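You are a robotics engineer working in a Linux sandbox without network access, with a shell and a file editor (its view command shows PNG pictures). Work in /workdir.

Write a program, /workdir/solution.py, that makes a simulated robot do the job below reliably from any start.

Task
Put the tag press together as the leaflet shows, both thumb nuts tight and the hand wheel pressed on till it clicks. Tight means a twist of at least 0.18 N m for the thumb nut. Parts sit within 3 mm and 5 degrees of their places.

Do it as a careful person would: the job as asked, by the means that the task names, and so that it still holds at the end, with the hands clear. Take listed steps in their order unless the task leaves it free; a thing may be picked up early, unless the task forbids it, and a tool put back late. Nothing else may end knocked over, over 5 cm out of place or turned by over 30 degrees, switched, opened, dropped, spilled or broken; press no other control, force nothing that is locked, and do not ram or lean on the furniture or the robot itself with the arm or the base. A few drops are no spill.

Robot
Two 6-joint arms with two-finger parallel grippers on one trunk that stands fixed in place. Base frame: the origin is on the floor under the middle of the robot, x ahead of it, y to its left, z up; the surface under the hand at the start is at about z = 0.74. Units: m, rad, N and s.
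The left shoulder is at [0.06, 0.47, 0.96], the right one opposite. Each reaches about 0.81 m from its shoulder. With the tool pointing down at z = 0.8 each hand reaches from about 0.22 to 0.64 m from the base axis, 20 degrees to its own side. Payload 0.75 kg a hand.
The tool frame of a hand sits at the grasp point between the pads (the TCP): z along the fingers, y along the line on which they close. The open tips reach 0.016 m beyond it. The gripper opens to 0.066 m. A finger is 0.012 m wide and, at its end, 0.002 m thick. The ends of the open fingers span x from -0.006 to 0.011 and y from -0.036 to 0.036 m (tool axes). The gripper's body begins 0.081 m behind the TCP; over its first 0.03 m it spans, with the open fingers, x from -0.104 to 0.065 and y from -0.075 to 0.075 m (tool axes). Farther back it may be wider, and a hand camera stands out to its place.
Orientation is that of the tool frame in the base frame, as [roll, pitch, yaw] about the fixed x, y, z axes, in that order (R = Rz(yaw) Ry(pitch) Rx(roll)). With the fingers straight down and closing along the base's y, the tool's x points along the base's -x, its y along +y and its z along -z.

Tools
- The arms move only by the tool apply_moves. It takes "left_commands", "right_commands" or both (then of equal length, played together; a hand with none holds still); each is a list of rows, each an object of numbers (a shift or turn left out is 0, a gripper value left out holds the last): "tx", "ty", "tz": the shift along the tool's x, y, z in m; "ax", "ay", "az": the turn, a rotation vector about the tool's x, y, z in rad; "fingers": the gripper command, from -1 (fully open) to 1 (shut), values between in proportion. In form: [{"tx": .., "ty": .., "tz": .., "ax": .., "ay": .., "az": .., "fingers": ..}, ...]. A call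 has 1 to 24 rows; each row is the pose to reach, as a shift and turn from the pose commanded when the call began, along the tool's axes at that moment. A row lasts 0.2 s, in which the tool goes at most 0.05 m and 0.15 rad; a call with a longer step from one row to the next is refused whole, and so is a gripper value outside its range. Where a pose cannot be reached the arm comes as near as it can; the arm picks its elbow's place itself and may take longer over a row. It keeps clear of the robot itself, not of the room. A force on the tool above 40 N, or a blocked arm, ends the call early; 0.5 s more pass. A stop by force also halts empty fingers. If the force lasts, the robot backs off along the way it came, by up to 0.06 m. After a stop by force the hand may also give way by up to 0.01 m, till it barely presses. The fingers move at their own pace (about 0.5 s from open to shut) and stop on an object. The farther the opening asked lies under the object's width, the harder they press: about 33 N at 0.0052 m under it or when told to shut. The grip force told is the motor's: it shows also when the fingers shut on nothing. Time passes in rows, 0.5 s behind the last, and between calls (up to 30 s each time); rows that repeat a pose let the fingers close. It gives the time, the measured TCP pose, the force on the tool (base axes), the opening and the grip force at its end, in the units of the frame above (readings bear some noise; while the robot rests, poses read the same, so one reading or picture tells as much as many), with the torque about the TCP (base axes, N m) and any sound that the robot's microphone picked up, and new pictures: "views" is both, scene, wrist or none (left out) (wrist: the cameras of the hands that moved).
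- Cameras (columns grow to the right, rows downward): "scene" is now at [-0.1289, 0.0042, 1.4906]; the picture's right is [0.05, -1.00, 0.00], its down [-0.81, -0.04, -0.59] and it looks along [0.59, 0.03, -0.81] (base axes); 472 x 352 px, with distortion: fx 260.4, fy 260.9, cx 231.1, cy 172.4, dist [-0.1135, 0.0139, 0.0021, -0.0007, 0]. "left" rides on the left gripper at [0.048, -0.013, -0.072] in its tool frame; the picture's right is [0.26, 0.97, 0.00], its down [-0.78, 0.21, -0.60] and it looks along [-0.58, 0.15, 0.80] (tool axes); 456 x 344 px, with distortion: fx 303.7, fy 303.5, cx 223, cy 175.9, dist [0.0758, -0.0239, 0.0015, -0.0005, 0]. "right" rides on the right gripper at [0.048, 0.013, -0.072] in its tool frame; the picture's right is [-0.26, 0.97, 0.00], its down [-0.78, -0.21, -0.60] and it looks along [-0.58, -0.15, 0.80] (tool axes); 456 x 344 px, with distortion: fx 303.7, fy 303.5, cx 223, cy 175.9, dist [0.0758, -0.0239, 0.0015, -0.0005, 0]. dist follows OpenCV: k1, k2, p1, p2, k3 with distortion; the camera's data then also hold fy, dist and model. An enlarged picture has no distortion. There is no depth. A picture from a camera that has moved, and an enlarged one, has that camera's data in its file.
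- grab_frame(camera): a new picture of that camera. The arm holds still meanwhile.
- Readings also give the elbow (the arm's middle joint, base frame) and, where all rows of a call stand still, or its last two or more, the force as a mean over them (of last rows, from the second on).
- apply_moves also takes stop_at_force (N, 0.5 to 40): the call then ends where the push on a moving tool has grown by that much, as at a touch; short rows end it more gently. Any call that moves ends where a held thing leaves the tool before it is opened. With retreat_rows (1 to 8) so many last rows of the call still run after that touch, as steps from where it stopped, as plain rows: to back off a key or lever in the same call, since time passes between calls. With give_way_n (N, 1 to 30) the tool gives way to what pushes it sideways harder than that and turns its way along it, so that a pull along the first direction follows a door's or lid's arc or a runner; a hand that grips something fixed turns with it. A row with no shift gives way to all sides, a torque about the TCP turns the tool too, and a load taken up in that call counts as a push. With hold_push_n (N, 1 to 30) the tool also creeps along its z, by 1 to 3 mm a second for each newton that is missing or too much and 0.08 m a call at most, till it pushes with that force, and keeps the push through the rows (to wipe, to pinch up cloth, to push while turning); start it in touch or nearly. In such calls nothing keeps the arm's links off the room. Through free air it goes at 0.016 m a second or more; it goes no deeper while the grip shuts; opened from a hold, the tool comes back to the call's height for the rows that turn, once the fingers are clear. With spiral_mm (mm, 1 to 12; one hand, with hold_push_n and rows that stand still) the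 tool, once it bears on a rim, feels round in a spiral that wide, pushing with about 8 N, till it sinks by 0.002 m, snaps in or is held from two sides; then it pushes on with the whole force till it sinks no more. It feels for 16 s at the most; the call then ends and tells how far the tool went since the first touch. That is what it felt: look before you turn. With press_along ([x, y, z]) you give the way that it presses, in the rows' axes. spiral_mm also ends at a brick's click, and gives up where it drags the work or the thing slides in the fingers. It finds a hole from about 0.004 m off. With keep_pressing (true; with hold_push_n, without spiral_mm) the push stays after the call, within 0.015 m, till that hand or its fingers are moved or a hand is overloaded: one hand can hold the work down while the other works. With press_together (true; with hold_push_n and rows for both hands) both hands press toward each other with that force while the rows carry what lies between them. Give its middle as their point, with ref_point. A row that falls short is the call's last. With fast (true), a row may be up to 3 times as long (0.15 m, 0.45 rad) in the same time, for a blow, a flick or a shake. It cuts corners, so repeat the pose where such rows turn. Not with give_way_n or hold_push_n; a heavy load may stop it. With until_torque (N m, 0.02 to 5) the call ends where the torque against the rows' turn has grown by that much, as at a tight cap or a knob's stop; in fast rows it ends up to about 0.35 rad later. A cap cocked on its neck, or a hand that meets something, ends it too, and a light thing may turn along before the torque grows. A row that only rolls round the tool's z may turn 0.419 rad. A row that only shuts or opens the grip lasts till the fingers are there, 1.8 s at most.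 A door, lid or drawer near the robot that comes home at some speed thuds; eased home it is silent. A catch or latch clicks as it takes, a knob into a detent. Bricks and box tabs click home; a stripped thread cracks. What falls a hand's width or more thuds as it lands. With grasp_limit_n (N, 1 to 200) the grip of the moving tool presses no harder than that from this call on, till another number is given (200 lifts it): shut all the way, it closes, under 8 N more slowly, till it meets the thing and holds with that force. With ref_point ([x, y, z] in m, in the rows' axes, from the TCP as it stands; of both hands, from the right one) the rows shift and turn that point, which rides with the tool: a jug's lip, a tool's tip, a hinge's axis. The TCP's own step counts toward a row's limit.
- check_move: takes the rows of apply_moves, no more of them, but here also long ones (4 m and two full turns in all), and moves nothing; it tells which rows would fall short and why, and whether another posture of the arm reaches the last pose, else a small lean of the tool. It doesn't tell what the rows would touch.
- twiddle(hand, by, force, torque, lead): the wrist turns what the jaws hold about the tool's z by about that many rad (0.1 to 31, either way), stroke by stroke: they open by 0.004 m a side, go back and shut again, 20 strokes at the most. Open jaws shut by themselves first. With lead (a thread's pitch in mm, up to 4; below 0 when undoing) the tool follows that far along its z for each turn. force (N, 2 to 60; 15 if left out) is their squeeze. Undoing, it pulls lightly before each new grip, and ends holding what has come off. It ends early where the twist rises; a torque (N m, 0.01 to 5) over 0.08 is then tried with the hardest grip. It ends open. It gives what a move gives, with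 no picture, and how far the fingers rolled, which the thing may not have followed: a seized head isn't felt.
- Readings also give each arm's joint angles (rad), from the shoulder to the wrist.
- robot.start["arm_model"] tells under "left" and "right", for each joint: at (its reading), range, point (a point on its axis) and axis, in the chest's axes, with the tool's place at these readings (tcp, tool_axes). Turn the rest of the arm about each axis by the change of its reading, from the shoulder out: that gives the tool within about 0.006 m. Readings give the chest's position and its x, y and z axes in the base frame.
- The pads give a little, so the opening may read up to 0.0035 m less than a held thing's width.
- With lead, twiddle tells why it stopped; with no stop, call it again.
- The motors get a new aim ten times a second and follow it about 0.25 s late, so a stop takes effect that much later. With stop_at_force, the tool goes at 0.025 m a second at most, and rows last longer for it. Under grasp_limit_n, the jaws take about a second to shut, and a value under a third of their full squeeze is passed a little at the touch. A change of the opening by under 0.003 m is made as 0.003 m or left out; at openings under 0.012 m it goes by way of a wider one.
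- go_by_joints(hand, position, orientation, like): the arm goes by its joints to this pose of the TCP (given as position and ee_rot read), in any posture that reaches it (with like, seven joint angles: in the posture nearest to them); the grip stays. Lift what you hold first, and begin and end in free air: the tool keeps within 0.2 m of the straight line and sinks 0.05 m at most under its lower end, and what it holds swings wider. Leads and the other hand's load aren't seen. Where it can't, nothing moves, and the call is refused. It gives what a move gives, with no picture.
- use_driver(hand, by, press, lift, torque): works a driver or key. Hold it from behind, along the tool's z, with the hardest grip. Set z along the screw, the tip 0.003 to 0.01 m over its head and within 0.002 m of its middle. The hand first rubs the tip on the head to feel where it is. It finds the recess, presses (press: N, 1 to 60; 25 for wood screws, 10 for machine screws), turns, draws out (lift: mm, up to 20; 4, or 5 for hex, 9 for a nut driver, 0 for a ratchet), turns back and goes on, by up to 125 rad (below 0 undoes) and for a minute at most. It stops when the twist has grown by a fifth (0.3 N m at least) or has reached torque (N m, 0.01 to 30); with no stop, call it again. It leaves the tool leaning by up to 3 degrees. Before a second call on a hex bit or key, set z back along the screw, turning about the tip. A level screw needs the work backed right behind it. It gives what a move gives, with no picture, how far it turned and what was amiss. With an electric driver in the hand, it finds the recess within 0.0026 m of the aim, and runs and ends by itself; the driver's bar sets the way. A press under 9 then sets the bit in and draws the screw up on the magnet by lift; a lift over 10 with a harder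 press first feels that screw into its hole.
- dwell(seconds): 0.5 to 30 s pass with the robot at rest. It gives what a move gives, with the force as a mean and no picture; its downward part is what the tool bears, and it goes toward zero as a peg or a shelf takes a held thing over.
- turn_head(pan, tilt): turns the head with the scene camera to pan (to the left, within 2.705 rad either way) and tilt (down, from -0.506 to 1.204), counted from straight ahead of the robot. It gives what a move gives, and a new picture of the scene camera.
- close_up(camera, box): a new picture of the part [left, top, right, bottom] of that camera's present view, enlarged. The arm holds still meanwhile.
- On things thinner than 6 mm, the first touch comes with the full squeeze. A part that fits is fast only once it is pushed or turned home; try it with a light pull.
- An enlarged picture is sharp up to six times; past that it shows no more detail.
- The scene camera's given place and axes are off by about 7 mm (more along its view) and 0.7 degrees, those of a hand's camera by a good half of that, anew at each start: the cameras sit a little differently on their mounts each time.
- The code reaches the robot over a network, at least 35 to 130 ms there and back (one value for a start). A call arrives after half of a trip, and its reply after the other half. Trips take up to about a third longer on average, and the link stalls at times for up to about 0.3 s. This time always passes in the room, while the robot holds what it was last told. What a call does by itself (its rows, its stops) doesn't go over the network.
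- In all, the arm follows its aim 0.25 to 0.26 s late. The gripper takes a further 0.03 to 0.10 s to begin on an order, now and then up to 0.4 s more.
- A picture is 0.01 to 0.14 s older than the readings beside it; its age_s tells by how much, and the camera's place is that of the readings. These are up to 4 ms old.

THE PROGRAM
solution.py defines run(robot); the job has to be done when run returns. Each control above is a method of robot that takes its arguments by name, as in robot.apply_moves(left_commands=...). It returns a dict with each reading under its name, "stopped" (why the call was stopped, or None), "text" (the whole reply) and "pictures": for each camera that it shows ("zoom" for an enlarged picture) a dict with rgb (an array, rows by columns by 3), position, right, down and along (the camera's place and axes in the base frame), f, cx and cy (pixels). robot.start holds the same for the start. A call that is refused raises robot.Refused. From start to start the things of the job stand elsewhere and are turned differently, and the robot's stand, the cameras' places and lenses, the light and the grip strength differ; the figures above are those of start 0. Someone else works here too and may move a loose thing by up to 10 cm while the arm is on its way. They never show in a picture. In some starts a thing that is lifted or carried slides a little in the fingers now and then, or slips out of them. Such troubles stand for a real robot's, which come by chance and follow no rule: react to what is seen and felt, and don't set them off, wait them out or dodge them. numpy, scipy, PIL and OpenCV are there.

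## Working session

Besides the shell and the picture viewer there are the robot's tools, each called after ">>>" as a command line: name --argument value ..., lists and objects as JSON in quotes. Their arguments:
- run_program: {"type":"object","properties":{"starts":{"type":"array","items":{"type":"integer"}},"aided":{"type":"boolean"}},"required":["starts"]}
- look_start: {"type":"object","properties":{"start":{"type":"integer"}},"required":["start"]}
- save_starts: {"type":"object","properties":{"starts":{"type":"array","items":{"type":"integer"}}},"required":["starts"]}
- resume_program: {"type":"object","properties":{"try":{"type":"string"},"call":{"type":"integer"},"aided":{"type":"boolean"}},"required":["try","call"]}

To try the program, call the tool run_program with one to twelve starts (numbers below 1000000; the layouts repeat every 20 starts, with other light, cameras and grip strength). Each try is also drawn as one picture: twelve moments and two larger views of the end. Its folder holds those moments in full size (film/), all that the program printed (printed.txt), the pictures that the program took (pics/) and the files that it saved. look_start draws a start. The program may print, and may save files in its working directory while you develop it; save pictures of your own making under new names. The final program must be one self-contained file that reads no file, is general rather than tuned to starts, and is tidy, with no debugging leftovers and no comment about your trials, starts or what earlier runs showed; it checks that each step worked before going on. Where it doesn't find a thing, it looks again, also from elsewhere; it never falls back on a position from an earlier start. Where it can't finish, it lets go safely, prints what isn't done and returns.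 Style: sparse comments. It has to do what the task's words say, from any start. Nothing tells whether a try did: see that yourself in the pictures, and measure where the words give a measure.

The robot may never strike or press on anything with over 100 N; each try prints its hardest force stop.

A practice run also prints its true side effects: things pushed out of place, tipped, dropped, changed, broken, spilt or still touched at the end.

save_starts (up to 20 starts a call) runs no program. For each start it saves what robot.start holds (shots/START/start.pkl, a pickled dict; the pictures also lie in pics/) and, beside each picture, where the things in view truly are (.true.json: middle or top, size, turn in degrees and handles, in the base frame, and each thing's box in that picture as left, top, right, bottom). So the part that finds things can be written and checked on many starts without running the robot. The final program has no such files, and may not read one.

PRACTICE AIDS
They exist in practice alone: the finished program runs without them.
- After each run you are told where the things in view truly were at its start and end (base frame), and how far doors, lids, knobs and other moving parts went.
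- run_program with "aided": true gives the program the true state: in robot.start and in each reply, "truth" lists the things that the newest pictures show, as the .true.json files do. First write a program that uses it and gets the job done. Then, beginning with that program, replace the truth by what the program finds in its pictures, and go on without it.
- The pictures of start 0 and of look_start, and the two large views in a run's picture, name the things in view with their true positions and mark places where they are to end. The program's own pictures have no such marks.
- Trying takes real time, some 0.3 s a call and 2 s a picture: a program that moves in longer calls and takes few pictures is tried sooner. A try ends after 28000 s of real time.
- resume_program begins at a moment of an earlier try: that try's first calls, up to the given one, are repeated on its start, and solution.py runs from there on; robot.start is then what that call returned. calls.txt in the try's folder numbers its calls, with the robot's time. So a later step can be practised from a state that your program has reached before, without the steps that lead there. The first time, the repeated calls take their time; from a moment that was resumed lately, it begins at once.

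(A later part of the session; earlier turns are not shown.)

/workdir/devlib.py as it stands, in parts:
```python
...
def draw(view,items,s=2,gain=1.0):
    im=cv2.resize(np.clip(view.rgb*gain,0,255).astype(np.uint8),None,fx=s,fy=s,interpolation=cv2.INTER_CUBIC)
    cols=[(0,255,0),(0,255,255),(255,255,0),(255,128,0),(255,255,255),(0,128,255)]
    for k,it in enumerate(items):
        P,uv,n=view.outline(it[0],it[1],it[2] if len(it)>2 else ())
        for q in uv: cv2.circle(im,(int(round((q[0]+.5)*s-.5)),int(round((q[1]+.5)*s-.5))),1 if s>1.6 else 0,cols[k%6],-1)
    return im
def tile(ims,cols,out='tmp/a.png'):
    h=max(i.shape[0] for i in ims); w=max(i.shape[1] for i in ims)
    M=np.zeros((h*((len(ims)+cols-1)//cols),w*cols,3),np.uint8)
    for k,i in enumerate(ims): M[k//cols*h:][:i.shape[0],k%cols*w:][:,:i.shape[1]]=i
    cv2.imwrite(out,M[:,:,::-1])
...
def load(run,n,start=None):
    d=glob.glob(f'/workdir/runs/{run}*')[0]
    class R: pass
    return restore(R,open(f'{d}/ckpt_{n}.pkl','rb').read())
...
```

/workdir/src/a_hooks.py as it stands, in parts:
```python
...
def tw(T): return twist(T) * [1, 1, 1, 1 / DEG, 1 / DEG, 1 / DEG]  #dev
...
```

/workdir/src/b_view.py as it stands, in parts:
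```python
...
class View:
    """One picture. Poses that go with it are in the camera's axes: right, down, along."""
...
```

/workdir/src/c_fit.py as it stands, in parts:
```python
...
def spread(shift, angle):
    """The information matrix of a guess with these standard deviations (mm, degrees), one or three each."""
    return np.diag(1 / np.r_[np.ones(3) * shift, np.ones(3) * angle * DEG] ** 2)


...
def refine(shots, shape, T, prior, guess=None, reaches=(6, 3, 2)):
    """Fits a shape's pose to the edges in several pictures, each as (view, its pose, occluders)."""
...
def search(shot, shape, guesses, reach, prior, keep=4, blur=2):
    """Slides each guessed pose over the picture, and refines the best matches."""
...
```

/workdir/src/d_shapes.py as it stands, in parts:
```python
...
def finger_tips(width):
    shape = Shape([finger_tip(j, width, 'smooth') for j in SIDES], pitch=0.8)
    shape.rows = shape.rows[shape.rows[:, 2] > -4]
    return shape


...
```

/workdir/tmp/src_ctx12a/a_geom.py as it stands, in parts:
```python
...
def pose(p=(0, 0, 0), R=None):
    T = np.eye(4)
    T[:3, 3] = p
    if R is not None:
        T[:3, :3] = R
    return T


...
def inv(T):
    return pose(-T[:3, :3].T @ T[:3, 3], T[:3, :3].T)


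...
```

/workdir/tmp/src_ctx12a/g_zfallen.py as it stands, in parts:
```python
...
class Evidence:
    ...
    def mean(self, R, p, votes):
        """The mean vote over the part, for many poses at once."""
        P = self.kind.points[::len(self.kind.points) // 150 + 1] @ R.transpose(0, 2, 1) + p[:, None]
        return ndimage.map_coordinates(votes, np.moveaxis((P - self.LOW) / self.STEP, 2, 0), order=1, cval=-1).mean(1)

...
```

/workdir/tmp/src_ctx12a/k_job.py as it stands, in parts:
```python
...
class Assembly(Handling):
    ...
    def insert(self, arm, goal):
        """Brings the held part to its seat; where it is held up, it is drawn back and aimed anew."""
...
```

View /workdir/tmp/a.png

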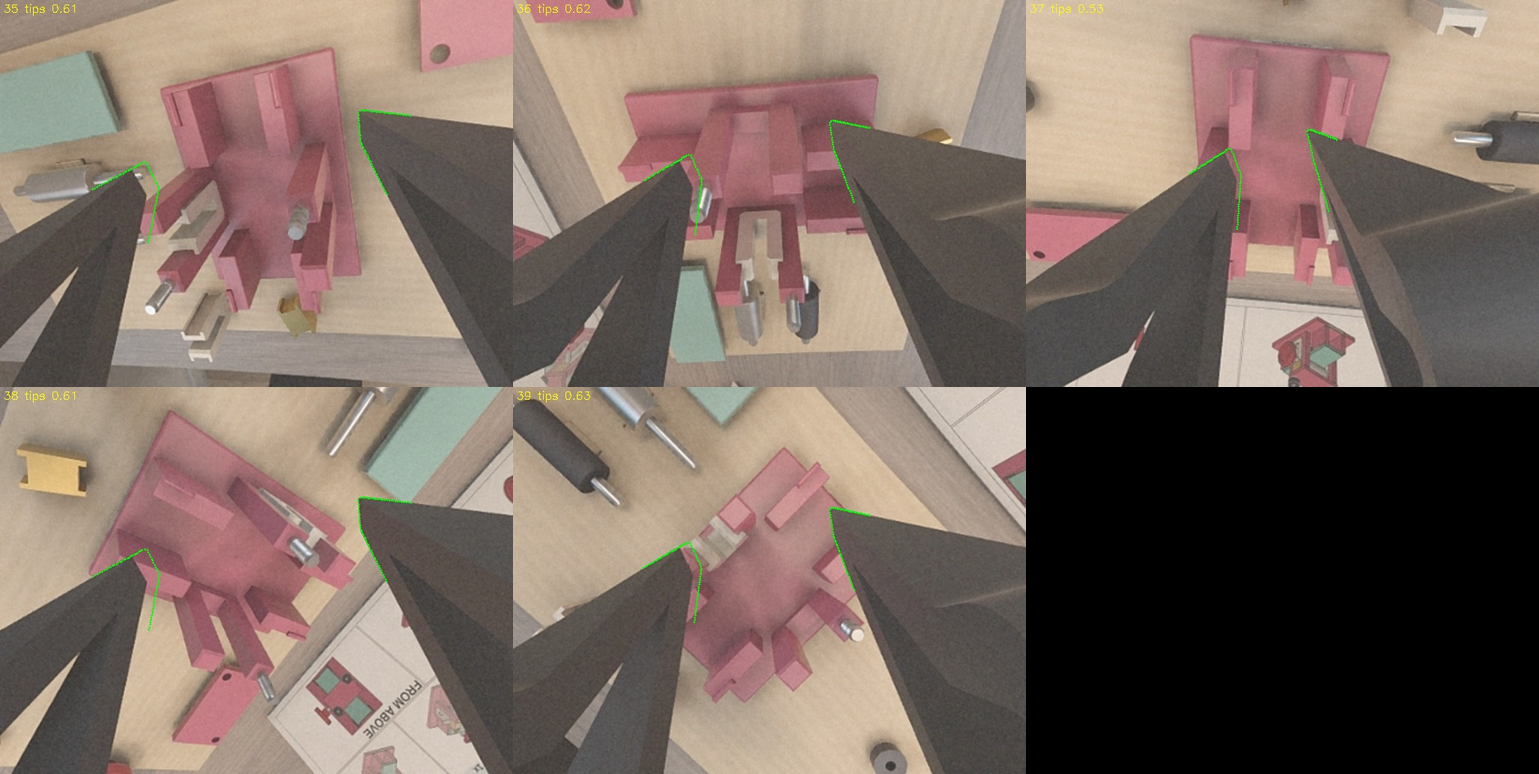

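```bash
cd /workdir; cat src/c_fit.py; sed -n 84,96p src/d_shapes.py; cat src/a_hooks.py; cat src/b_view.py
```

```text
# ---------------------------------------------------------------- fitting shapes to pictures

class Fit:
    def __init__(self, T, score=0.0, count=0, info=None):
        self.T, self.score, self.count, self.info = T, score, count, info


def spread(shift, angle):
    """The information matrix of a guess with these standard deviations (mm, degrees), one or three each."""
    return np.diag(1 / np.r_[np.ones(3) * shift, np.ones(3) * angle * DEG] ** 2)


def edge_rows(view, cam, T, P, normal):
    """Pixels of the points, and how they move along their normals as the pose T is nudged."""
    C = apply(inv(cam) @ T, P)
    z = np.maximum(C[:, 2], 1)
    n = normal * view.f
    g = np.c_[n / z[:, None], -(n * C[:, :2]).sum(1) / z ** 2] @ cam[:3, :3].T
    return view.project(C), np.c_[g, np.cross(P @ T[:3, :3].T, g)]


def tones_at(shot, P):
    """The tones of those of the points that are in view."""
    view, cam, others = shot
    uv = view.project(apply(inv(cam), P))
    seen = view.inside(uv)
    for shape, T, grow in others:
        seen &= ~shape.hides(apply(inv(T), cam[:3, 3]), apply(inv(T), P), grow + 1)
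    return view.sample(view.tone, uv[None])[0, seen]


def painted(shot, P, tint):
    """The share of the points in view whose tone, as against the board's and weighted by the tint, is over 1."""
    tones = tones_at(shot, P) - shot[0].board_tone
    return (tones @ tint > 1).mean() if len(tones) > 10 else 1.0


def refine(shots, shape, T, prior, guess=None, reaches=(6, 3, 2)):
    """Fits a shape's pose to the edges in several pictures, each as (view, its pose, occluders)."""
    guess = T if guess is None else guess
    H, score, count = 0 * prior, 0.0, 0
    for reach in reaches:
        found = []
        for view, cam, others in shots:
            back = inv(cam)
            P, uv, normal = view.outline(shape, back @ T, [(s, back @ U, g) for s, U, g in others])
            if len(P):
                found.append((view, cam, P, uv, normal) + view.find_edges(uv, normal, reach + 1))
        count = sum(len(f[2]) for f in found)
        if count < 8:
            return Fit(T, 0.0, count, 0 * prior)
        for width in np.geomspace(reach + 1, max(reach / 2, 1.3), 4):
            H, b, score = 0 * prior, -prior @ offset(T, guess), 0.0
            for view, cam, P, uv, normal, shifts, strength in found:
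                now, J = edge_rows(view, cam, T, P, normal)
                gap = shifts - ((now - uv) * normal).sum(1)[:, None]
                weight = strength / (strength + 0.02) * np.maximum(1 - (gap / width) ** 2, 0) ** 2
                weight[strength < 0.008] = 0
                k = np.arange(len(P)), weight.argmax(1)
                w = weight[k] * min(1.0, 60 / len(P) + 0.1)
                H = H + (J.T * w) @ J / (width / 2) ** 2
                b = b + (J.T * w) @ gap[k] / (width / 2) ** 2
                score += weight[k].sum()
            T = nudged(T, np.linalg.solve(H + prior, b))
    if shape.paint:
        score *= min(painted(shots[0], apply(T, shape.paint[0]), shape.paint[1]) + 0.05, 1) ** 3
    return Fit(T, score / count, count, H)


def best_shifts(view, uv, normal, reach, blur):
    """Scores every shift of an outline by up to reach pixels. Returns the scores and the step."""
    step = max(1, int(blur))
    maps = view.widened(blur)
    bins = np.round(np.arctan2(normal[:, 1], normal[:, 0]) / (np.pi / 8)).astype(int) % 8
    s = np.arange(-(reach // step), reach // step + 1) * step
    x = np.clip(np.round(uv[:, 0]).astype(int)[:, None] + s + 1, 0, view.w + 1)
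    y = np.clip(np.round(uv[:, 1]).astype(int)[:, None] + s + 1, 0, view.h + 1)
    return maps[bins[:, None, None], y[:, :, None], x[:, None, :]].mean(0), s


def peaks(score, count, apart=2):
    """Rows and columns of the highest local peaks."""
    score = np.where(score >= cv2.dilate(score, np.ones((3, 3), np.uint8)), score, -1)
    found = []
    while len(found) < count and score.max() > 0:
        row, col = np.unravel_index(score.argmax(), score.shape)
        score[max(row - apart, 0):row + apart + 1, max(col - apart, 0):col + apart + 1] = -1
        found.append((row, col))
    return found


def search(shot, shape, guesses, reach, prior, keep=4, blur=2):
    """Slides each guessed pose over the picture, and refines the best matches."""
    view, cam, others = shot
    back = inv(cam)
    others = [(s, back @ U, g) for s, U, g in others]
    starts = []
    for T in guesses:
        P, uv, normal = view.outline(shape, back @ T, others)
        if len(P) < 12:
            continue
        every = max(1, len(P) // 200)
        score, s = best_shifts(view, uv[::every], normal[::every], reach, blur)
        depth = np.median(apply(back @ T, P)[:, 2])
        for r, c in peaks(score, 3):
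            shift = cam[:3, :3] @ np.r_[[s[c], s[r]] / view.f * depth, 0]
            starts.append((score[r, c], pose(shift) @ T, T))
    starts.sort(key=lambda e: -e[0])
    fits = [refine([shot], shape, T, prior, guess, (3 * blur, 4, 2)) for _, T, guess in starts[:keep]]
    return sorted(fits, key=lambda f: -f.score) or [Fit(guesses[0], info=0 * prior)]


def on_level(view, cam, pixel, height):
    """The point at this height that a pixel shows."""
    ray = cam[:3, :3] @ view.rays(pixel)[0]
    return cam[:3, 3] + ray * (height - cam[2, 3]) / min(ray[2], -0.05)


def likeness(tone, colour):
    return np.exp(-0.5 * (((tone - colour[0]) / colour[1]) ** 2).sum(-1))


def finger_tip(side, width, kind):
    return Solid([(x, side * (width / 2 + 0.2 + y), 16 - 40 * d) for d in (0, 1)
                  for x in (-2.1 - 13.1 * d, 7.9 + 10.7 * d) for y in (3.2 * d, 1.1 + 12.6 * d)], kind)


def finger_tips(width):
    shape = Shape([finger_tip(j, width, 'smooth') for j in SIDES], pitch=0.8)
    shape.rows = shape.rows[shape.rows[:, 2] > -4]
    return shape


import pickle, time, traceback  #dev
LOG = []; np.set_printoptions(suppress=True)  #dev
def note(*a):  #dev
    with open('notes.txt', 'a') as f: f.write(' '.join(np.array2string(x, precision=2, suppress_small=True, max_line_width=200) if isinstance(x, np.ndarray) else f'{x:.2f}' if isinstance(x, (float, np.floating)) else str(x) for x in a) + '\n')  #dev
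def tw(T): return twist(T) * [1, 1, 1, 1 / DEG, 1 / DEG, 1 / DEG]  #dev
def snap(tag, view, cam, items, text=''):  #dev
    im = cv2.resize((255 * (view.rgb / 255.) ** 0.7).astype(np.uint8), None, fx=1.5, fy=1.5, interpolation=cv2.INTER_CUBIC)  #dev
    for k, it in enumerate(items):  #dev
        b = inv(cam); P, uv, n = view.outline(it[0], b @ it[1], [(s, b @ U, g) for s, U, g in (it[2] if len(it) > 2 else ())])  #dev
        for q in uv: cv2.circle(im, (int(round((q[0] + .5) * 1.5 - .5)), int(round((q[1] + .5) * 1.5 - .5))), 1, [(0, 255, 0), (0, 255, 255), (255, 255, 0), (255, 128, 0), (255, 255, 255), (0, 128, 255)][k % 6], -1)  #dev
    n = len(LOG); LOG.append(tag); cv2.putText(im, f'{n} {tag} {text}', (4, 16), 0, 0.5, (255, 255, 0))  #dev
    cv2.imwrite(f's{n:03d}_{tag}.jpg', im[:, :, ::-1], [cv2.IMWRITE_JPEG_QUALITY, 92]); note(f'  [s{n:03d}_{tag}]', text)  #dev
import io, base64, zlib  #dev
SAVED = None  #dev
class Counting:  #dev
    def __init__(s, r): s.r, s.n, s.start, s.Refused, s.t, s.truth = r, 0, r.start, r.Refused, 0, []  #dev
    def __getattr__(s, k):  #dev
        def f(**kw):  #dev
            s.n += 1; out = getattr(s.r, k)(**kw); s.t = out.get('t', s.t); s.truth += [out['truth']] if out.get('truth') and out.get('pictures') else []; return out  #dev
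        return f  #dev
def _names():  #dev
    N = {k: v for k, v in globals().items() if isinstance(v, (type, Kind, Shape))}  #dev
    for i, k in enumerate(KINDS):  #dev
        N[f'stand{i}'] = k.stand or k  #dev
        N.update({f'grip{i}_{j}': g for j, g in enumerate(k.grips)})  #dev
    return N  #dev
def record(tag, job, view, *args):  #dev
    checkpoint(job, f'r{len(LOG):03d}_{tag}.pkl', (dict(rgb=view.rgb, f=view.f[0], fy=view.f[1], cx=view.c[0], cy=view.c[1], dist=view.dist, position=view.told[:3, 3] / 1000, right=view.told[:3, 0], down=view.told[:3, 1], along=view.told[:3, 2]),) + args)  #dev
def raw(view): return dict(rgb=view.rgb, f=view.f[0], fy=view.f[1], cx=view.c[0], cy=view.c[1], dist=view.dist, position=view.told[:3, 3] / 1000, right=view.told[:3, 0], down=view.told[:3, 1], along=view.told[:3, 2])  #dev
def record_shots(tag, job, shots, *args): checkpoint(job, f'q{len(LOG):03d}_{tag}.pkl', ([(raw(v), c, o) for v, c, o in shots], list(job.robot.truth[-14:])) + args)  #dev
def checkpoint(job, name=None, more=None):  #dev
    ids = {id(v): k for k, v in _names().items()}; ids[id(job.robot)] = 'robot'  #dev
    class P(pickle.Pickler):  #dev
        def persistent_id(s, o): return ids.get(id(o))  #dev
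        def reducer_override(s, o):  #dev
            if type(o) is View: return _rebuild, (View, {k: v for k, v in vars(o).items() if k not in ('rgb', 'tone', '_maps')})  #dev
            if type(o) is Arm: return _rebuild, (Arm, {**vars(o), '_hands': {}, 'reply': {}, 'other': None})  #dev
            return NotImplemented  #dev
    ids[id(_rebuild)] = '_rebuild'  #dev
    if name: return P(open(name, 'wb')).dump(((job, more), job.robot.n))  #dev
    with open(f'ckpt_{job.robot.n}.pkl', 'wb') as f: P(f).dump((job, job.robot.n))  #dev
    note('CHECKPOINT', job.robot.n, 't', job.robot.t, 'cpu', time.process_time(), time.strftime('%H:%M:%S'))  #dev
def _rebuild(c, d):  #dev
    o = c.__new__(c); o.__dict__.update(d); return o  #dev
def restore(robot, data):  #dev
    N = {**_names(), 'robot': robot, '_rebuild': _rebuild}  #dev
    class U(pickle.Unpickler):  #dev
        def persistent_load(s, k): return N[k]  #dev
    job, robot.n = U(io.BytesIO(data)).load()  #dev
    if isinstance(job, tuple): return job  #dev
    for a in job.arms:  #dev
        if not hasattr(a, 'play_range'): a.play_range = a.PLAY.copy(); a.aim = a.q + a.tension()  #dev
        if not hasattr(a, 'busy'): a.busy = False  #dev
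        if not hasattr(a, 'board_tone'): a.board_tone = np.array([5.2, .13, .18], np.float32)  #dev
        if not hasattr(a, 'heard'): a.heard = ''  #dev
    if not hasattr(job, 'tried'): job.tried = []  #dev
    if not hasattr(job, 'mistaken'): job.mistaken = []  #dev
    for p in job.parts: p.fast = getattr(p, 'fast', False)  #dev
    job.arms[0].other, job.arms[1].other = job.arms[::-1]  #dev
    job.update_press()  #dev
    return job  #dev
def said(arm): return [l for l in arm.reply['text'].split('\n') if not l.startswith(('left', 'right', 'chest', 'head', 't:', 'stops so'))]  #dev
def dg(x): return x * [1, 1, 1, 57.3, 57.3, 57.3]  #dev


# ---------------------------------------------------------------- pictures

class View:
    """One picture. Poses that go with it are in the camera's axes: right, down, along."""

    def __init__(self, pic, board_tone=None):
        self.rgb = np.asarray(pic['rgb'])[..., :3].astype(np.uint8)
        self.h, self.w = self.rgb.shape[:2]
        self.f = np.array([pic['f'], pic.get('fy', pic['f'])], float)
        self.c = np.array([pic['cx'], pic['cy']], float)
        self.dist = np.asarray(pic.get('dist', np.zeros(5)), float)
        R = Rotation.from_matrix(np.array([pic['right'], pic['down'], pic['along']]).T).as_matrix()
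        self.told = pose(1000 * np.asarray(pic['position'], float), R)
        smooth = cv2.GaussianBlur(self.rgb.astype(np.float32), (0, 0), 0.7)
        log = np.log(smooth + 12)
        r, g, b = np.moveaxis(log, 2, 0)
        self.tone = np.dstack([(r + g + b) / 3, 1.2 * (r - g), 1.2 * (g - b)]).astype(np.float32)
        self.board_tone, self._maps = board_tone, {}

    def project(self, P):
        z = np.maximum(P[..., 2], 1.0)
        x, y = P[..., 0] / z, P[..., 1] / z
        k1, k2, p1, p2, k3 = self.dist
        r2 = np.minimum(x * x + y * y, 2.0)
        k = 1 + r2 * (k1 + r2 * (k2 + r2 * k3))
        return np.stack([x * k + 2 * p1 * x * y + p2 * (r2 + 2 * x * x),
                         y * k + p1 * (r2 + 2 * y * y) + 2 * p2 * x * y], -1) * self.f + self.c

    def rays(self, uv):
        K = np.array([[self.f[0], 0, self.c[0]], [0, self.f[1], self.c[1]], [0, 0, 1]])
        xy = cv2.undistortPoints(np.asarray(uv, float).reshape(-1, 1, 2), K, self.dist)[:, 0]
        return np.c_[xy, np.ones(len(xy))]

    def inside(self, uv, margin=3):
        return ((uv >= margin) & (uv <= [self.w - 1 - margin, self.h - 1 - margin])).all(-1)

    def sample(self, image, uv):
        uv = uv.astype(np.float32)
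        return cv2.remap(image, uv[..., 0], uv[..., 1], cv2.INTER_LINEAR, borderMode=cv2.BORDER_REPLICATE)

    def widened(self, blur):
        """Edge strength from 0 to 1 for eight directions of the normal, spread over blur pixels."""
        if blur not in self._maps:
            gx = cv2.Sobel(self.tone, cv2.CV_32F, 1, 0, scale=0.125)
            gy = cv2.Sobel(self.tone, cv2.CV_32F, 0, 1, scale=0.125)
            disc = cv2.getStructuringElement(cv2.MORPH_ELLIPSE, (2 * blur + 1, 2 * blur + 1))
            maps = []
            for a in np.arange(8) * np.pi / 8:
                c, s = float(np.cos(a)), float(np.sin(a))
                across, along = np.linalg.norm(gx * c + gy * s, axis=2), np.linalg.norm(gy * c - gx * s, axis=2)
                e = cv2.GaussianBlur(np.maximum(across - 1.5 * along, 0), (0, 0), 0.8)
                e = cv2.GaussianBlur(cv2.dilate(e / (e + 0.02), disc), (0, 0), blur / 2)
                maps.append(np.pad(e, 1, constant_values=0.2))
            self._maps[blur] = np.array(maps)
        return self._maps[blur]

    def outline(self, shape, T, others=()):
        """Visible edge samples of a shape at pose T: model points, pixels and unit normals."""
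        P, D = shape.edges(inv(T)[:3, 3])
        C = apply(T, P)
        uv = self.project(C)
        keep = (C[:, 2] > 15) & self.inside(uv)
        for other, U, grow in others:
            if keep.any():
                back = inv(U)
                keep[keep] = ~other.hides(back[:3, 3], apply(back, C[keep]), grow)
        P, D, C, uv = P[keep], D[keep], C[keep], uv[keep]
        d = self.project(C + 0.5 * D @ T[:3, :3].T) - uv
        size = np.linalg.norm(d, axis=1)
        keep = size * C[:, 2] / self.f[0] > 0.15
        return P[keep], uv[keep], (d / (size[:, None] + 1e-9))[keep][:, ::-1] * [1, -1]

    def find_edges(self, uv, normal, reach):
        """Offsets and strengths of the three strongest edges along each normal."""
        s = np.arange(-reach - 2, reach + 3)
        line = uv[:, None] + normal[:, None] * s[None, :, None]
        side = (normal[:, ::-1] * [1, -1])[:, None]
        tone = sum(self.sample(self.tone, line + k * side) for k in (-1.5, 0, 1.5)) / 3
        g = np.linalg.norm(tone[:, 2:] - tone[:, :-2], axis=2) / 2
        a, b, c = g[:, :-2], g[:, 1:-1], g[:, 2:]
        peak = np.where((b >= a) & (b > c), b, 0)
        offset = s[2:-2] + 0.5 * (a - c) / np.minimum(a - 2 * b + c, -1e-9)
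        best = np.argsort(-peak, axis=1)[:, :3]
        return np.take_along_axis(offset, best, 1), np.take_along_axis(peak, best, 1)

    def cover(self, shape, T):
        """The pixels that a shape covers."""
        mask = np.zeros((self.h, self.w), np.uint8)
        for s in shape.solids:
            C = apply(T, s.points)
            if C[:, 2].min() > 5:
                cv2.fillConvexPoly(mask, cv2.convexHull(np.round(self.project(C) * 4).astype(np.int32)), 1, shift=2)
        return mask > 0
```

```bash
cd /workdir; ls runs/058_start97/pics | head -30; head -30 runs/058_start97/calls.txt | cut -c1-250; ls runs/058_start97/pics | wc -l; cat runs/058_start97/pics/$(ls runs/058_start97/pics | grep json | sed -n 12p); cat devlib.py; df -h /workdir | tail -1
```

```text
000_left.json
000_left.png
000_right.json
000_right.png
000_scene.json
000_scene.png
006_scene.json
006_scene.png
007_zoom.json
007_zoom.png
008_zoom.json
008_zoom.png
009_zoom.json
009_zoom.png
010_zoom.json
010_zoom.png
015_left.json
015_left.png
017_left.json
017_left.png
020_left.json
020_left.png
022_left.json
022_left.png
025_left.json
025_left.png
029_zoom.json
029_zoom.png
030_left.json
030_left.png
1 1.2 s apply_moves
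2 3.8 s apply_moves
3 5.0 s apply_moves
4 7.2 s apply_moves
5 8.3 s turn_head
6 8.4 s close_up
7 8.7 s close_up
8 8.8 s close_up
9 8.9 s close_up
10 29.6 s apply_moves
11 35.0 s apply_moves
12 35.1 s grab_frame
13 38.8 s apply_moves
14 38.9 s grab_frame
15 42.8 s apply_moves
16 42.8 s grab_frame
17 46.1 s apply_moves
18 46.2 s grab_frame
19 49.6 s apply_moves
20 49.7 s grab_frame
21 54.5 s apply_moves
22 59.9 s apply_moves
23 60.0 s close_up
24 60.2 s grab_frame
25 62.5 s apply_moves
26 62.6 s grab_frame
27 64.2 s apply_moves
28 65.8 s apply_moves
29 67.2 s apply_moves
30 68.6 s apply_moves
1150
{"position": [0.3193, -0.0715, 0.9863], "right": [-0.4288, 0.7552, -0.4957], "down": [0.4656, 0.655, 0.5951], "along": [0.7741, 0.0244, -0.6325], "f": 303.7, "cx": 223.0, "cy": 175.9, "fy": 303.5, "dist": [0.0758, -0.0239, 0.0015, -0.0005, 0], "model": "radial", "age_s": 0.115}import glob,pickle,sys,json
for f in sorted(glob.glob('/workdir/src/[a-y]_*.py')):
    exec(compile(open(f).read(),f,'exec'),globals())
np.set_printoptions(precision=2,suppress=True,linewidth=200)
def draw(view,items,s=2,gain=1.0):
    im=cv2.resize(np.clip(view.rgb*gain,0,255).astype(np.uint8),None,fx=s,fy=s,interpolation=cv2.INTER_CUBIC)
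    cols=[(0,255,0),(0,255,255),(255,255,0),(255,128,0),(255,255,255),(0,128,255)]
    for k,it in enumerate(items):
        P,uv,n=view.outline(it[0],it[1],it[2] if len(it)>2 else ())
        for q in uv: cv2.circle(im,(int(round((q[0]+.5)*s-.5)),int(round((q[1]+.5)*s-.5))),1 if s>1.6 else 0,cols[k%6],-1)
    return im
def tile(ims,cols,out='tmp/a.png'):
    h=max(i.shape[0] for i in ims); w=max(i.shape[1] for i in ims)
    M=np.zeros((h*((len(ims)+cols-1)//cols),w*cols,3),np.uint8)
    for k,i in enumerate(ims): M[k//cols*h:][:i.shape[0],k%cols*w:][:,:i.shape[1]]=i
    cv2.imwrite(out,M[:,:,::-1])
def plot(series,w=600,h=220,title='',lines=True):
    im=np.full((h,w,3),255,np.uint8)
    X=np.concatenate([np.asarray(s[0],float) for s in series]); Y=np.concatenate([np.asarray(s[1],float) for s in series])
    x0,x1,y0,y1=X.min(),X.max()+1e-9,Y.min(),Y.max()+1e-9
    P=lambda x,y:(int(45+(x-x0)/(x1-x0)*(w-55)),int(h-18-(y-y0)/(y1-y0)*(h-30)))
    for y in np.linspace(y0,y1,5): cv2.line(im,P(x0,y),P(x1,y),(225,225,225)); cv2.putText(im,f'{y:.2f}',(0,P(x0,y)[1]+4),0,0.35,(0,0,0))
    for x in np.linspace(x0,x1,5): cv2.line(im,P(x,y0),P(x,y1),(225,225,225)); cv2.putText(im,f'{x:.2f}',(P(x,y0)[0]-18,h-4),0,0.35,(0,0,0))
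    for k,s in enumerate(series):
        c=[(0,0,220),(220,0,0),(0,150,0),(200,120,0),(150,0,150),(0,150,150)][k%6]; pts=[P(a,b) for a,b in zip(s[0],s[1])]
        if lines and (len(s)<3): cv2.polylines(im,[np.array(pts)],False,c)
        for p in pts: cv2.circle(im,p,2,c,-1)
    cv2.putText(im,title,(50,12),0,0.45,(0,0,0)); return im
def lastrun(): return sorted(glob.glob('/workdir/runs/*'))[-1]
def load(run,n,start=None):
    d=glob.glob(f'/workdir/runs/{run}*')[0]
    class R: pass
    return restore(R,open(f'{d}/ckpt_{n}.pkl','rb').read())
def loadrec(path):
    class R: n=0; t=0
    job,more=restore(R,open(path,'rb').read()); return (job,View(more[0]))+tuple(more[1:])
/dev/vda        252G   15G   67G  18% /
```

```bash
cd /workdir; cat > t_tips.py <<'E'
from devlib import *
import os
def sets(pat='runs/05[0-8]_*'):
    seen=set()
    for d in sorted(glob.glob(pat)):
        st=d.split('start')[1]
        for arm in ('left','right'):
            fs=[f for f in sorted(glob.glob(f'{d}/pics/*_{arm}.png'),key=lambda f:int(os.path.basename(f).split('_')[0])) if not os.path.basename(f).startswith('000')][:5]
            if len(fs)<5 or (st,arm) in seen: continue
            seen.add((st,arm))
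            views=[]
            for f in fs:
                j=json.load(open(f[:-3]+'json')); j['rgb']=cv2.imread(f)[:,:,::-1].copy(); views.append(View(j))
            yield d[5:],arm,views
def told(arm):
    s=1 if arm=='right' else -1
    R=Rotation.from_matrix(np.array([[-0.26*s,0.97,0],[-0.78,-0.21*s,-0.60],[-0.58,-0.15*s,0.80]]).T).as_matrix()
    return pose((48,13*s,-72),R)
W=(66,44,24,66,44)
E
cat > tmp/t1.py <<'E'
import sys; sys.path.insert(0,'/workdir')
from t_tips import *
job=load('058_start97',127)
for a in job.arms: print(a.name,a.told_mount.round(3),told(a.name).round(3))
ims=[]
for name,arm,views in sets('runs/058_start97'):
    m=job.arms[arm=='right'].told_mount
    for t in ([[4.68,-1.11,-4.44]] if arm=='left' else [[-6.22,-0.46,7.95],[-3.07,-1.08,1.29]]):
        for v,w in list(zip(views,W))[:3]:
            ims.append(draw(v,[(finger_tips(w),inv(m)@pose(t))],3,1.5)[200:800,200:1150])
tile([cv2.resize(i,None,fx=.62,fy=.62,interpolation=cv2.INTER_AREA) for i in ims],3)
E
python3 tmp/t1.py
```

```text
left [[  0.26  -0.78  -0.58  47.58]
 [  0.97   0.21   0.15 -14.65]
 [ -0.    -0.6    0.8  -71.88]
 [  0.     0.     0.     1.  ]] [[  0.26  -0.77  -0.58  48.  ]
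 [  0.97   0.21   0.15 -13.  ]
 [  0.    -0.6    0.8  -72.  ]
 [  0.     0.     0.     1.  ]]
right [[ -0.25  -0.78  -0.58  47.59]
 [  0.97  -0.2   -0.15  13.57]
 [ -0.    -0.6    0.8  -71.22]
 [  0.     0.     0.     1.  ]] [[ -0.26  -0.77  -0.58  48.  ]
 [  0.97  -0.21  -0.15  13.  ]
 [ -0.    -0.6    0.8  -72.  ]
 [  0.     0.     0.     1.  ]]
```

View /workdir/tmp/a.png

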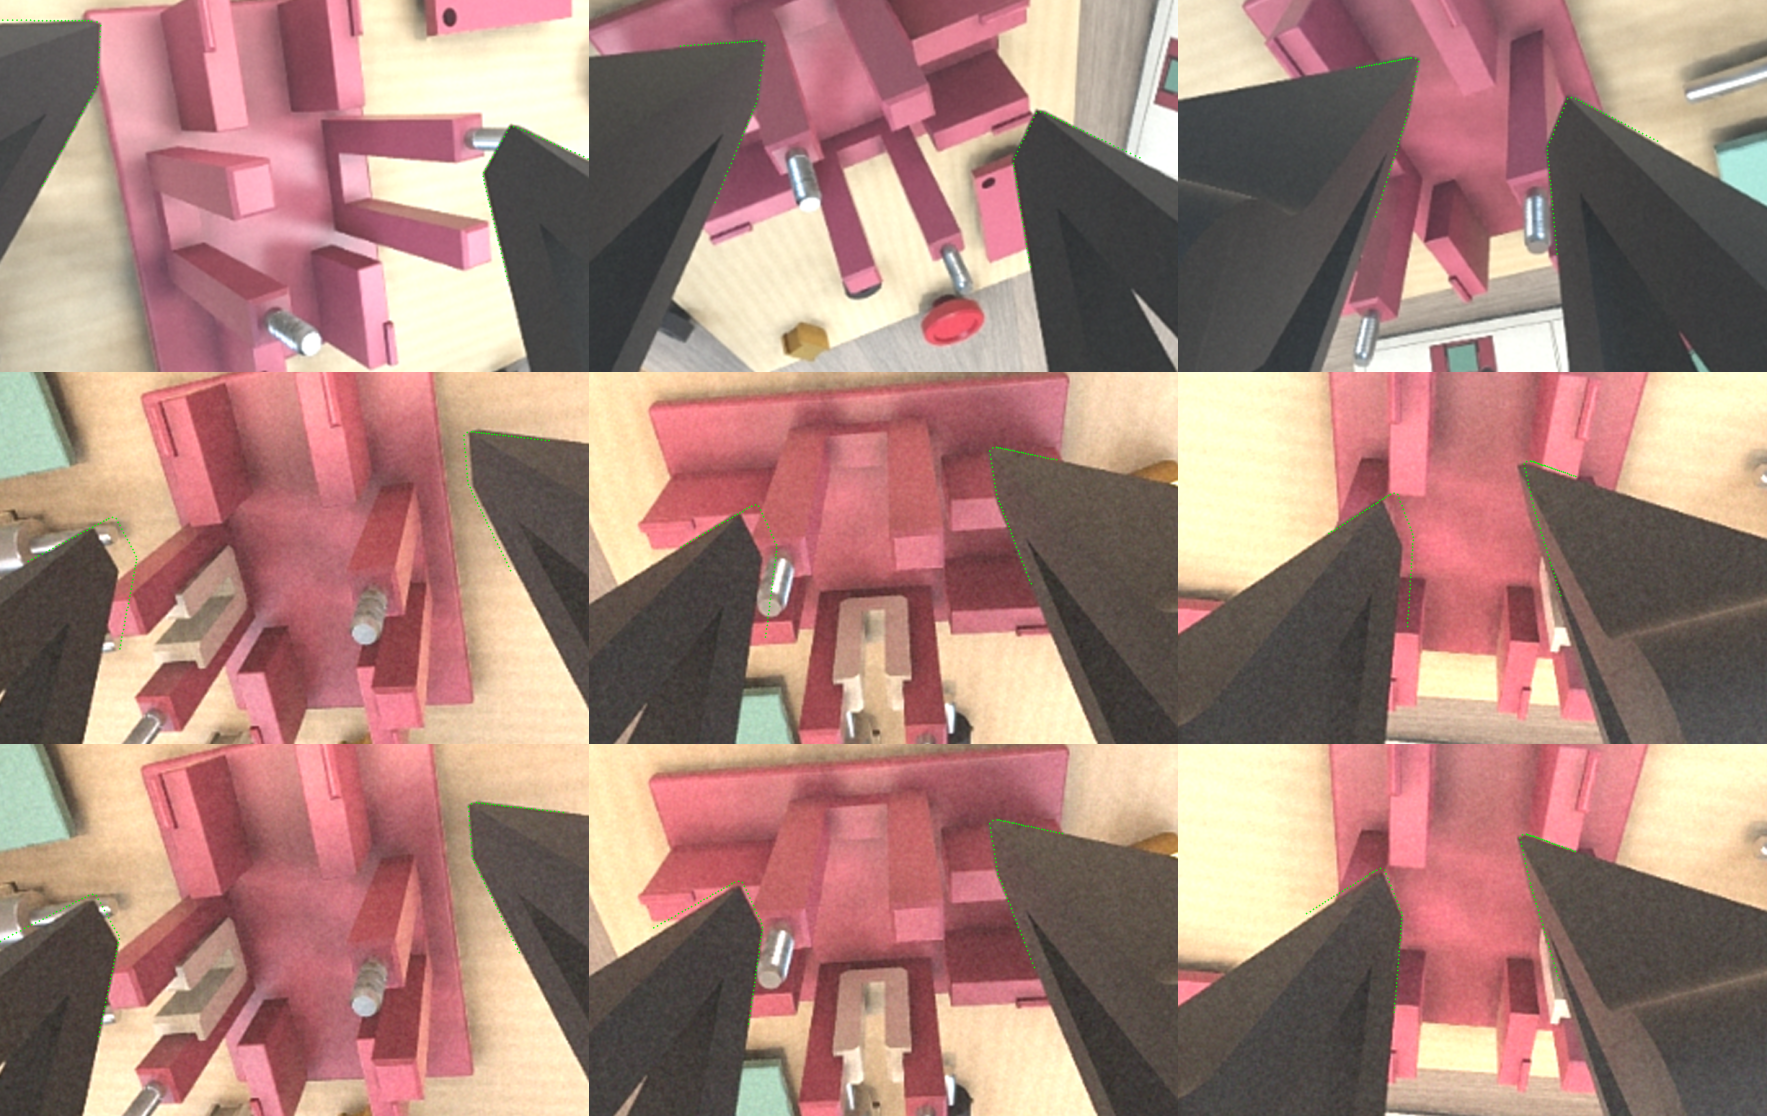

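```bash
cd /workdir; cat > tmp/t2.py <<'E'
import sys; sys.path.insert(0,'/workdir')
from t_tips import *
from multiprocessing import Pool
cv2.setNumThreads(1)
TIPS={w:finger_tips(w) for w in W}
def fit(m,views,ang):
    shots = [((view, m, []), TIPS[w]) for view, w in zip(views,W)]
    depths = [pose(d * m[:3, 2]) for d in range(-24, 25, 2)]
    guesses = [fit.T for shot, tips in shots for fit in search(shot, tips, depths, 40, spread(6, ang), keep=8)[:3]]
    pairs = [[refine([shot], tips, T, spread(0.7, ang), reaches=(3, 2)) for shot, tips in shots] for T in guesses]
    out=[]
    for best in pairs:
        info = [fit.info[:3, :3] + 0.1 * np.eye(3) for fit in best]
        out.append((sum(f.score for f in best),np.linalg.solve(sum(info), sum(w @ fit.T[:3, 3] for w, fit in zip(info, best))),np.mean([tw(f.T)[3:]@m[:3,:3] for f in best],0)))
    out.sort(key=lambda e:-e[0])
    alt=[o for o in out if np.abs(o[1]-out[0][1]).max()>1.5]
    return out[0],alt[0][0] if alt else 0
def one(a):
    name,arm,views=a; m=told(arm)
    r=[fit(m,views,ang) for ang in (0.05,0.6)]
    return f'{name} {arm:5} {r[0][0][0]:.2f} alt {r[0][1]:.2f} | {r[1][0][0]:.2f} alt {r[1][1]:.2f} d {r[1][0][1]-r[0][0][1]} rot {r[1][0][2]}', r
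if __name__=='__main__':
    R=[]
    with Pool(2) as p:
        for s,r in p.imap(one,sets()):
            R.append(r)
            if r[0][0][0]<3.25 or r[0][1]>r[0][0][0]-.8 or r[1][1]>r[1][0][0]-.8 or np.abs(r[1][0][1]-r[0][0][1]).max()>0.7: print(s,flush=True)
    print(len(R),np.mean([r[0][0][0] for r in R]),np.mean([r[1][0][0] for r in R]),np.min([r[1][0][0] for r in R]))
    print('d',np.median([r[1][0][1]-r[0][0][1] for r in R],0),'rot',np.mean([r[1][0][2] for r in R],0),np.std([r[1][0][2] for r in R],0))
E
time OMP_NUM_THREADS=1 python3 tmp/t2.py
```

```text
050_start52 right 3.04 alt 0.00 | 3.62 alt 0.00 d [-0.08 -0.04 -0.26] rot [ 0.94 -0.2  -0.71]
053_start77 left  3.34 alt 2.65 | 4.04 alt 0.00 d [-0.09  0.05 -0.01] rot [ 0.25 -0.09  0.72]
056_start71 left  3.01 alt 2.23 | 3.89 alt 0.00 d [-0.22 -0.07  0.02] rot [0.25 0.37 0.86]
057_start82 right 3.19 alt 0.00 | 3.82 alt 0.00 d [-0.22 -0.01  0.05] rot [ 1.72 -0.3  -0.7 ]
057_start87 right 3.24 alt 2.58 | 3.81 alt 0.00 d [-0.14 -0.11 -0.17] rot [ 0.7   0.27 -0.78]
057_start97 right 3.03 alt 2.96 | 4.04 alt 0.00 d [-0.   -0.21 -0.22] rot [ 0.21  0.64 -0.96]
80 3.6155854057008163 4.021557298659957 3.6201617742494956
d [-0.1  -0.01  0.04] rot [ 0.72  0.   -0.02] [0.39 0.26 0.47]
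real	0m55.679s
user	1m46.892s
sys	0m1.873s
```

```bash
cd /workdir; sed -n 927,1003p runs/058_start97/notes.txt | cut -c1-170 | grep -v "^  \[s.*sight" | head -60; sed -n 1117,1128p runs/058_start97/notes.txt | cut -c1-200
```

```text
===== a thumb nut is not in its place
PLAN thumb nut right 17.67 1 seat [-20.  43. 123.] grip [   7.94    2.13    7.71   16.34 -124.15    8.51] tool [-190.82 -128.74   15.83   33.55  139.14    8.93]
travel right [-238.44 -117.96   48.34   33.55  139.14    8.93] height 140
track 0.51 1266 [ 0.24 -0.26 -0.   -0.   -0.    0.17]
  locate 0.46 172 other 0.47 177 True
  lying 0.34 0.47 [-0.41  0.12  1.05 -4.17 -3.67  0.62]
  [s341_locate] 0.47 177 [  1.   -4.6   0.    4.3   3.9 -13.4]
travel right [-203.82 -129.32   40.04   52.59  137.79    7.54] height 0
  lying 0.33 0.30 [ -7.3    7.08   2.4  -12.51  -7.5   -0.11]
  [s342_locate] 0.33 172 [-3.9  4.  -0.6 -4.7 -3.7 -8.2]
TROUBLE the thumb nut is not where it was seen 
travel right [-263.55 -337.03  245.13    7.05  179.8    -3.04] height 0
track 0.51 1266 [ 0.26 -0.27 -0.   -0.   -0.    0.18]
survey hand wheel 0.65 488 [ -10.23 -270.05   21.58   -0.61   -0.79    4.33] taken
survey thumb nut 0.24 174 [-182.93 -129.79    7.81   56.65  -85.07  -84.84] 
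  [s343_survey] 
  [s344_survey] 
  [s345_survey] 
survey hand wheel 0.65 488 [ -10.23 -270.05   21.58   -0.61   -0.79    4.33] taken
survey thumb nut 0.36 214 [ -89.65 -503.16    8.15   85.5   -41.92  -39.54] taken
survey thumb nut 0.35 212 [   9.14  645.8     8.05   45.18 -106.2   -94.38] 
  [s346_survey] 
  [s347_survey] 
  [s348_survey] 
travel left [ 66.48  88.15 232.53 145.54 -25.66  39.17] height 0
travel left [-53.12 138.37 191.25 109.42 130.41  -3.42] height 0
travel left [-129.1   -11.19  201.15  -54.48  149.69  -55.52] height 0
travel left [-35.41  20.41 251.94 117.8  -98.85  69.8 ] height 0
travel left [-196.54  502.21  255.74    3.04  179.78   -4.01] height 0
travel right [  59.31  -82.41  221.38 -158.52   -0.    -33.97] height 0
travel right [ -68.02  -84.11  205.43   90.   -155.88   -0.  ] height 0
travel right [-60.94  80.47 210.89  84.98 147.19  27.56] height 0
travel right [  23.34   28.05  243.05 -147.67  -85.26  -45.36] height 0
travel right [-264.   -335.46  246.33   -7.15 -179.74    3.32] height 0
fallen thumb nut 0.04 237 0.20 [-59.8    4.64  26.3  -94.44  35.17 -90.67]
fallen thumb nut 0.04 243 0.19 [-60.07   5.07  26.87 -31.94  82.56 -14.38]
fallen thumb nut 0.04 233 0.19 [-59.92   4.8   26.74 -35.22  82.75 -18.57]
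  [s357_fallen] 
  [s358_fallen] 
  [s359_fallen] 
  [s360_fallen] 
  [s361_fallen] 
survey hand wheel 0.65 488 [ -10.2  -270.06   21.55   -0.62   -0.76    3.94] taken
survey thumb nut 0.24 174 [-182.92 -129.82    7.82   56.75  -85.19  -84.65] 
  [s362_survey] 
  [s363_survey] 
  [s364_survey] 
survey hand wheel 0.65 488 [ -10.2  -270.06   21.55   -0.62   -0.76    3.94] taken
survey thumb nut 0.37 211 [ -95.88 -499.54    8.05   86.67  -43.83  -40.63] taken
survey thumb nut 0.33 207 [  16.25  651.28    8.11   45.75 -106.22  -94.64] 
  [s365_survey] 
  [s366_survey] 
  [s367_survey] 
CHECKPOINT 891 t 1770.20 cpu 375.23 22:02:21
===== a thumb nut is not in its place
PLAN thumb nut right 16.05 1 seat [-20.  43. 123.] grip [   7.11    1.91    9.76   18.3  -139.      6.66] tool [-103.02 -507.17   14.41  -33.03  124.2    37.15]
travel right [-146.08 -544.97   28.49  -33.03  124.2    37.15] height 25
track 0.51 1266 [ 0.25 -0.27 -0.   -0.   -0.    0.17]
  locate 0.19 140 other 0.58 215 False
  lying 0.19 0.58 [-34.66 -40.3   -3.77 -47.38  72.62   4.82]
CHECKPOINT 987 t 2035.40 cpu 532.39 22:07:50
===== a thumb nut is not in its place
PLAN thumb nut left 18.16 1 seat [-20.  43. 123.] grip [   7.11    1.91    9.76   18.3  -139.      6.66] tool [  2.95 655.11  13.97  40.01 120.5  -41.94]
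travel left [-35.67 698.19  25.53  40.01 120.5  -41.94] height 25
  said left ['the left forearm leant on something, up to 18 N', 'stopped in row 13 (left hand): the arm was blocked; the commanded pose is now the measured one']
TROUBLE the left arm was stopped: stopped in row 13 (left hand): the arm was blocked; the commanded pose is now the measured one 
  said left ['the left forearm leant on something, up to 5 N']
  said left ['the left forearm leant on something, up to 14 N']
travel left [-197.02  501.94  255.53    3.01  179.84   -4.07] height 0
  said left ['the left forearm leant on something, up to 14 N']
track 0.51 1266 [ 0.26 -0.26 -0.   -0.   -0.    0.18]
survey hand wheel 0.65 488 [ -10.22 -270.05   21.57   -0.57   -0.71    5.33] taken
```

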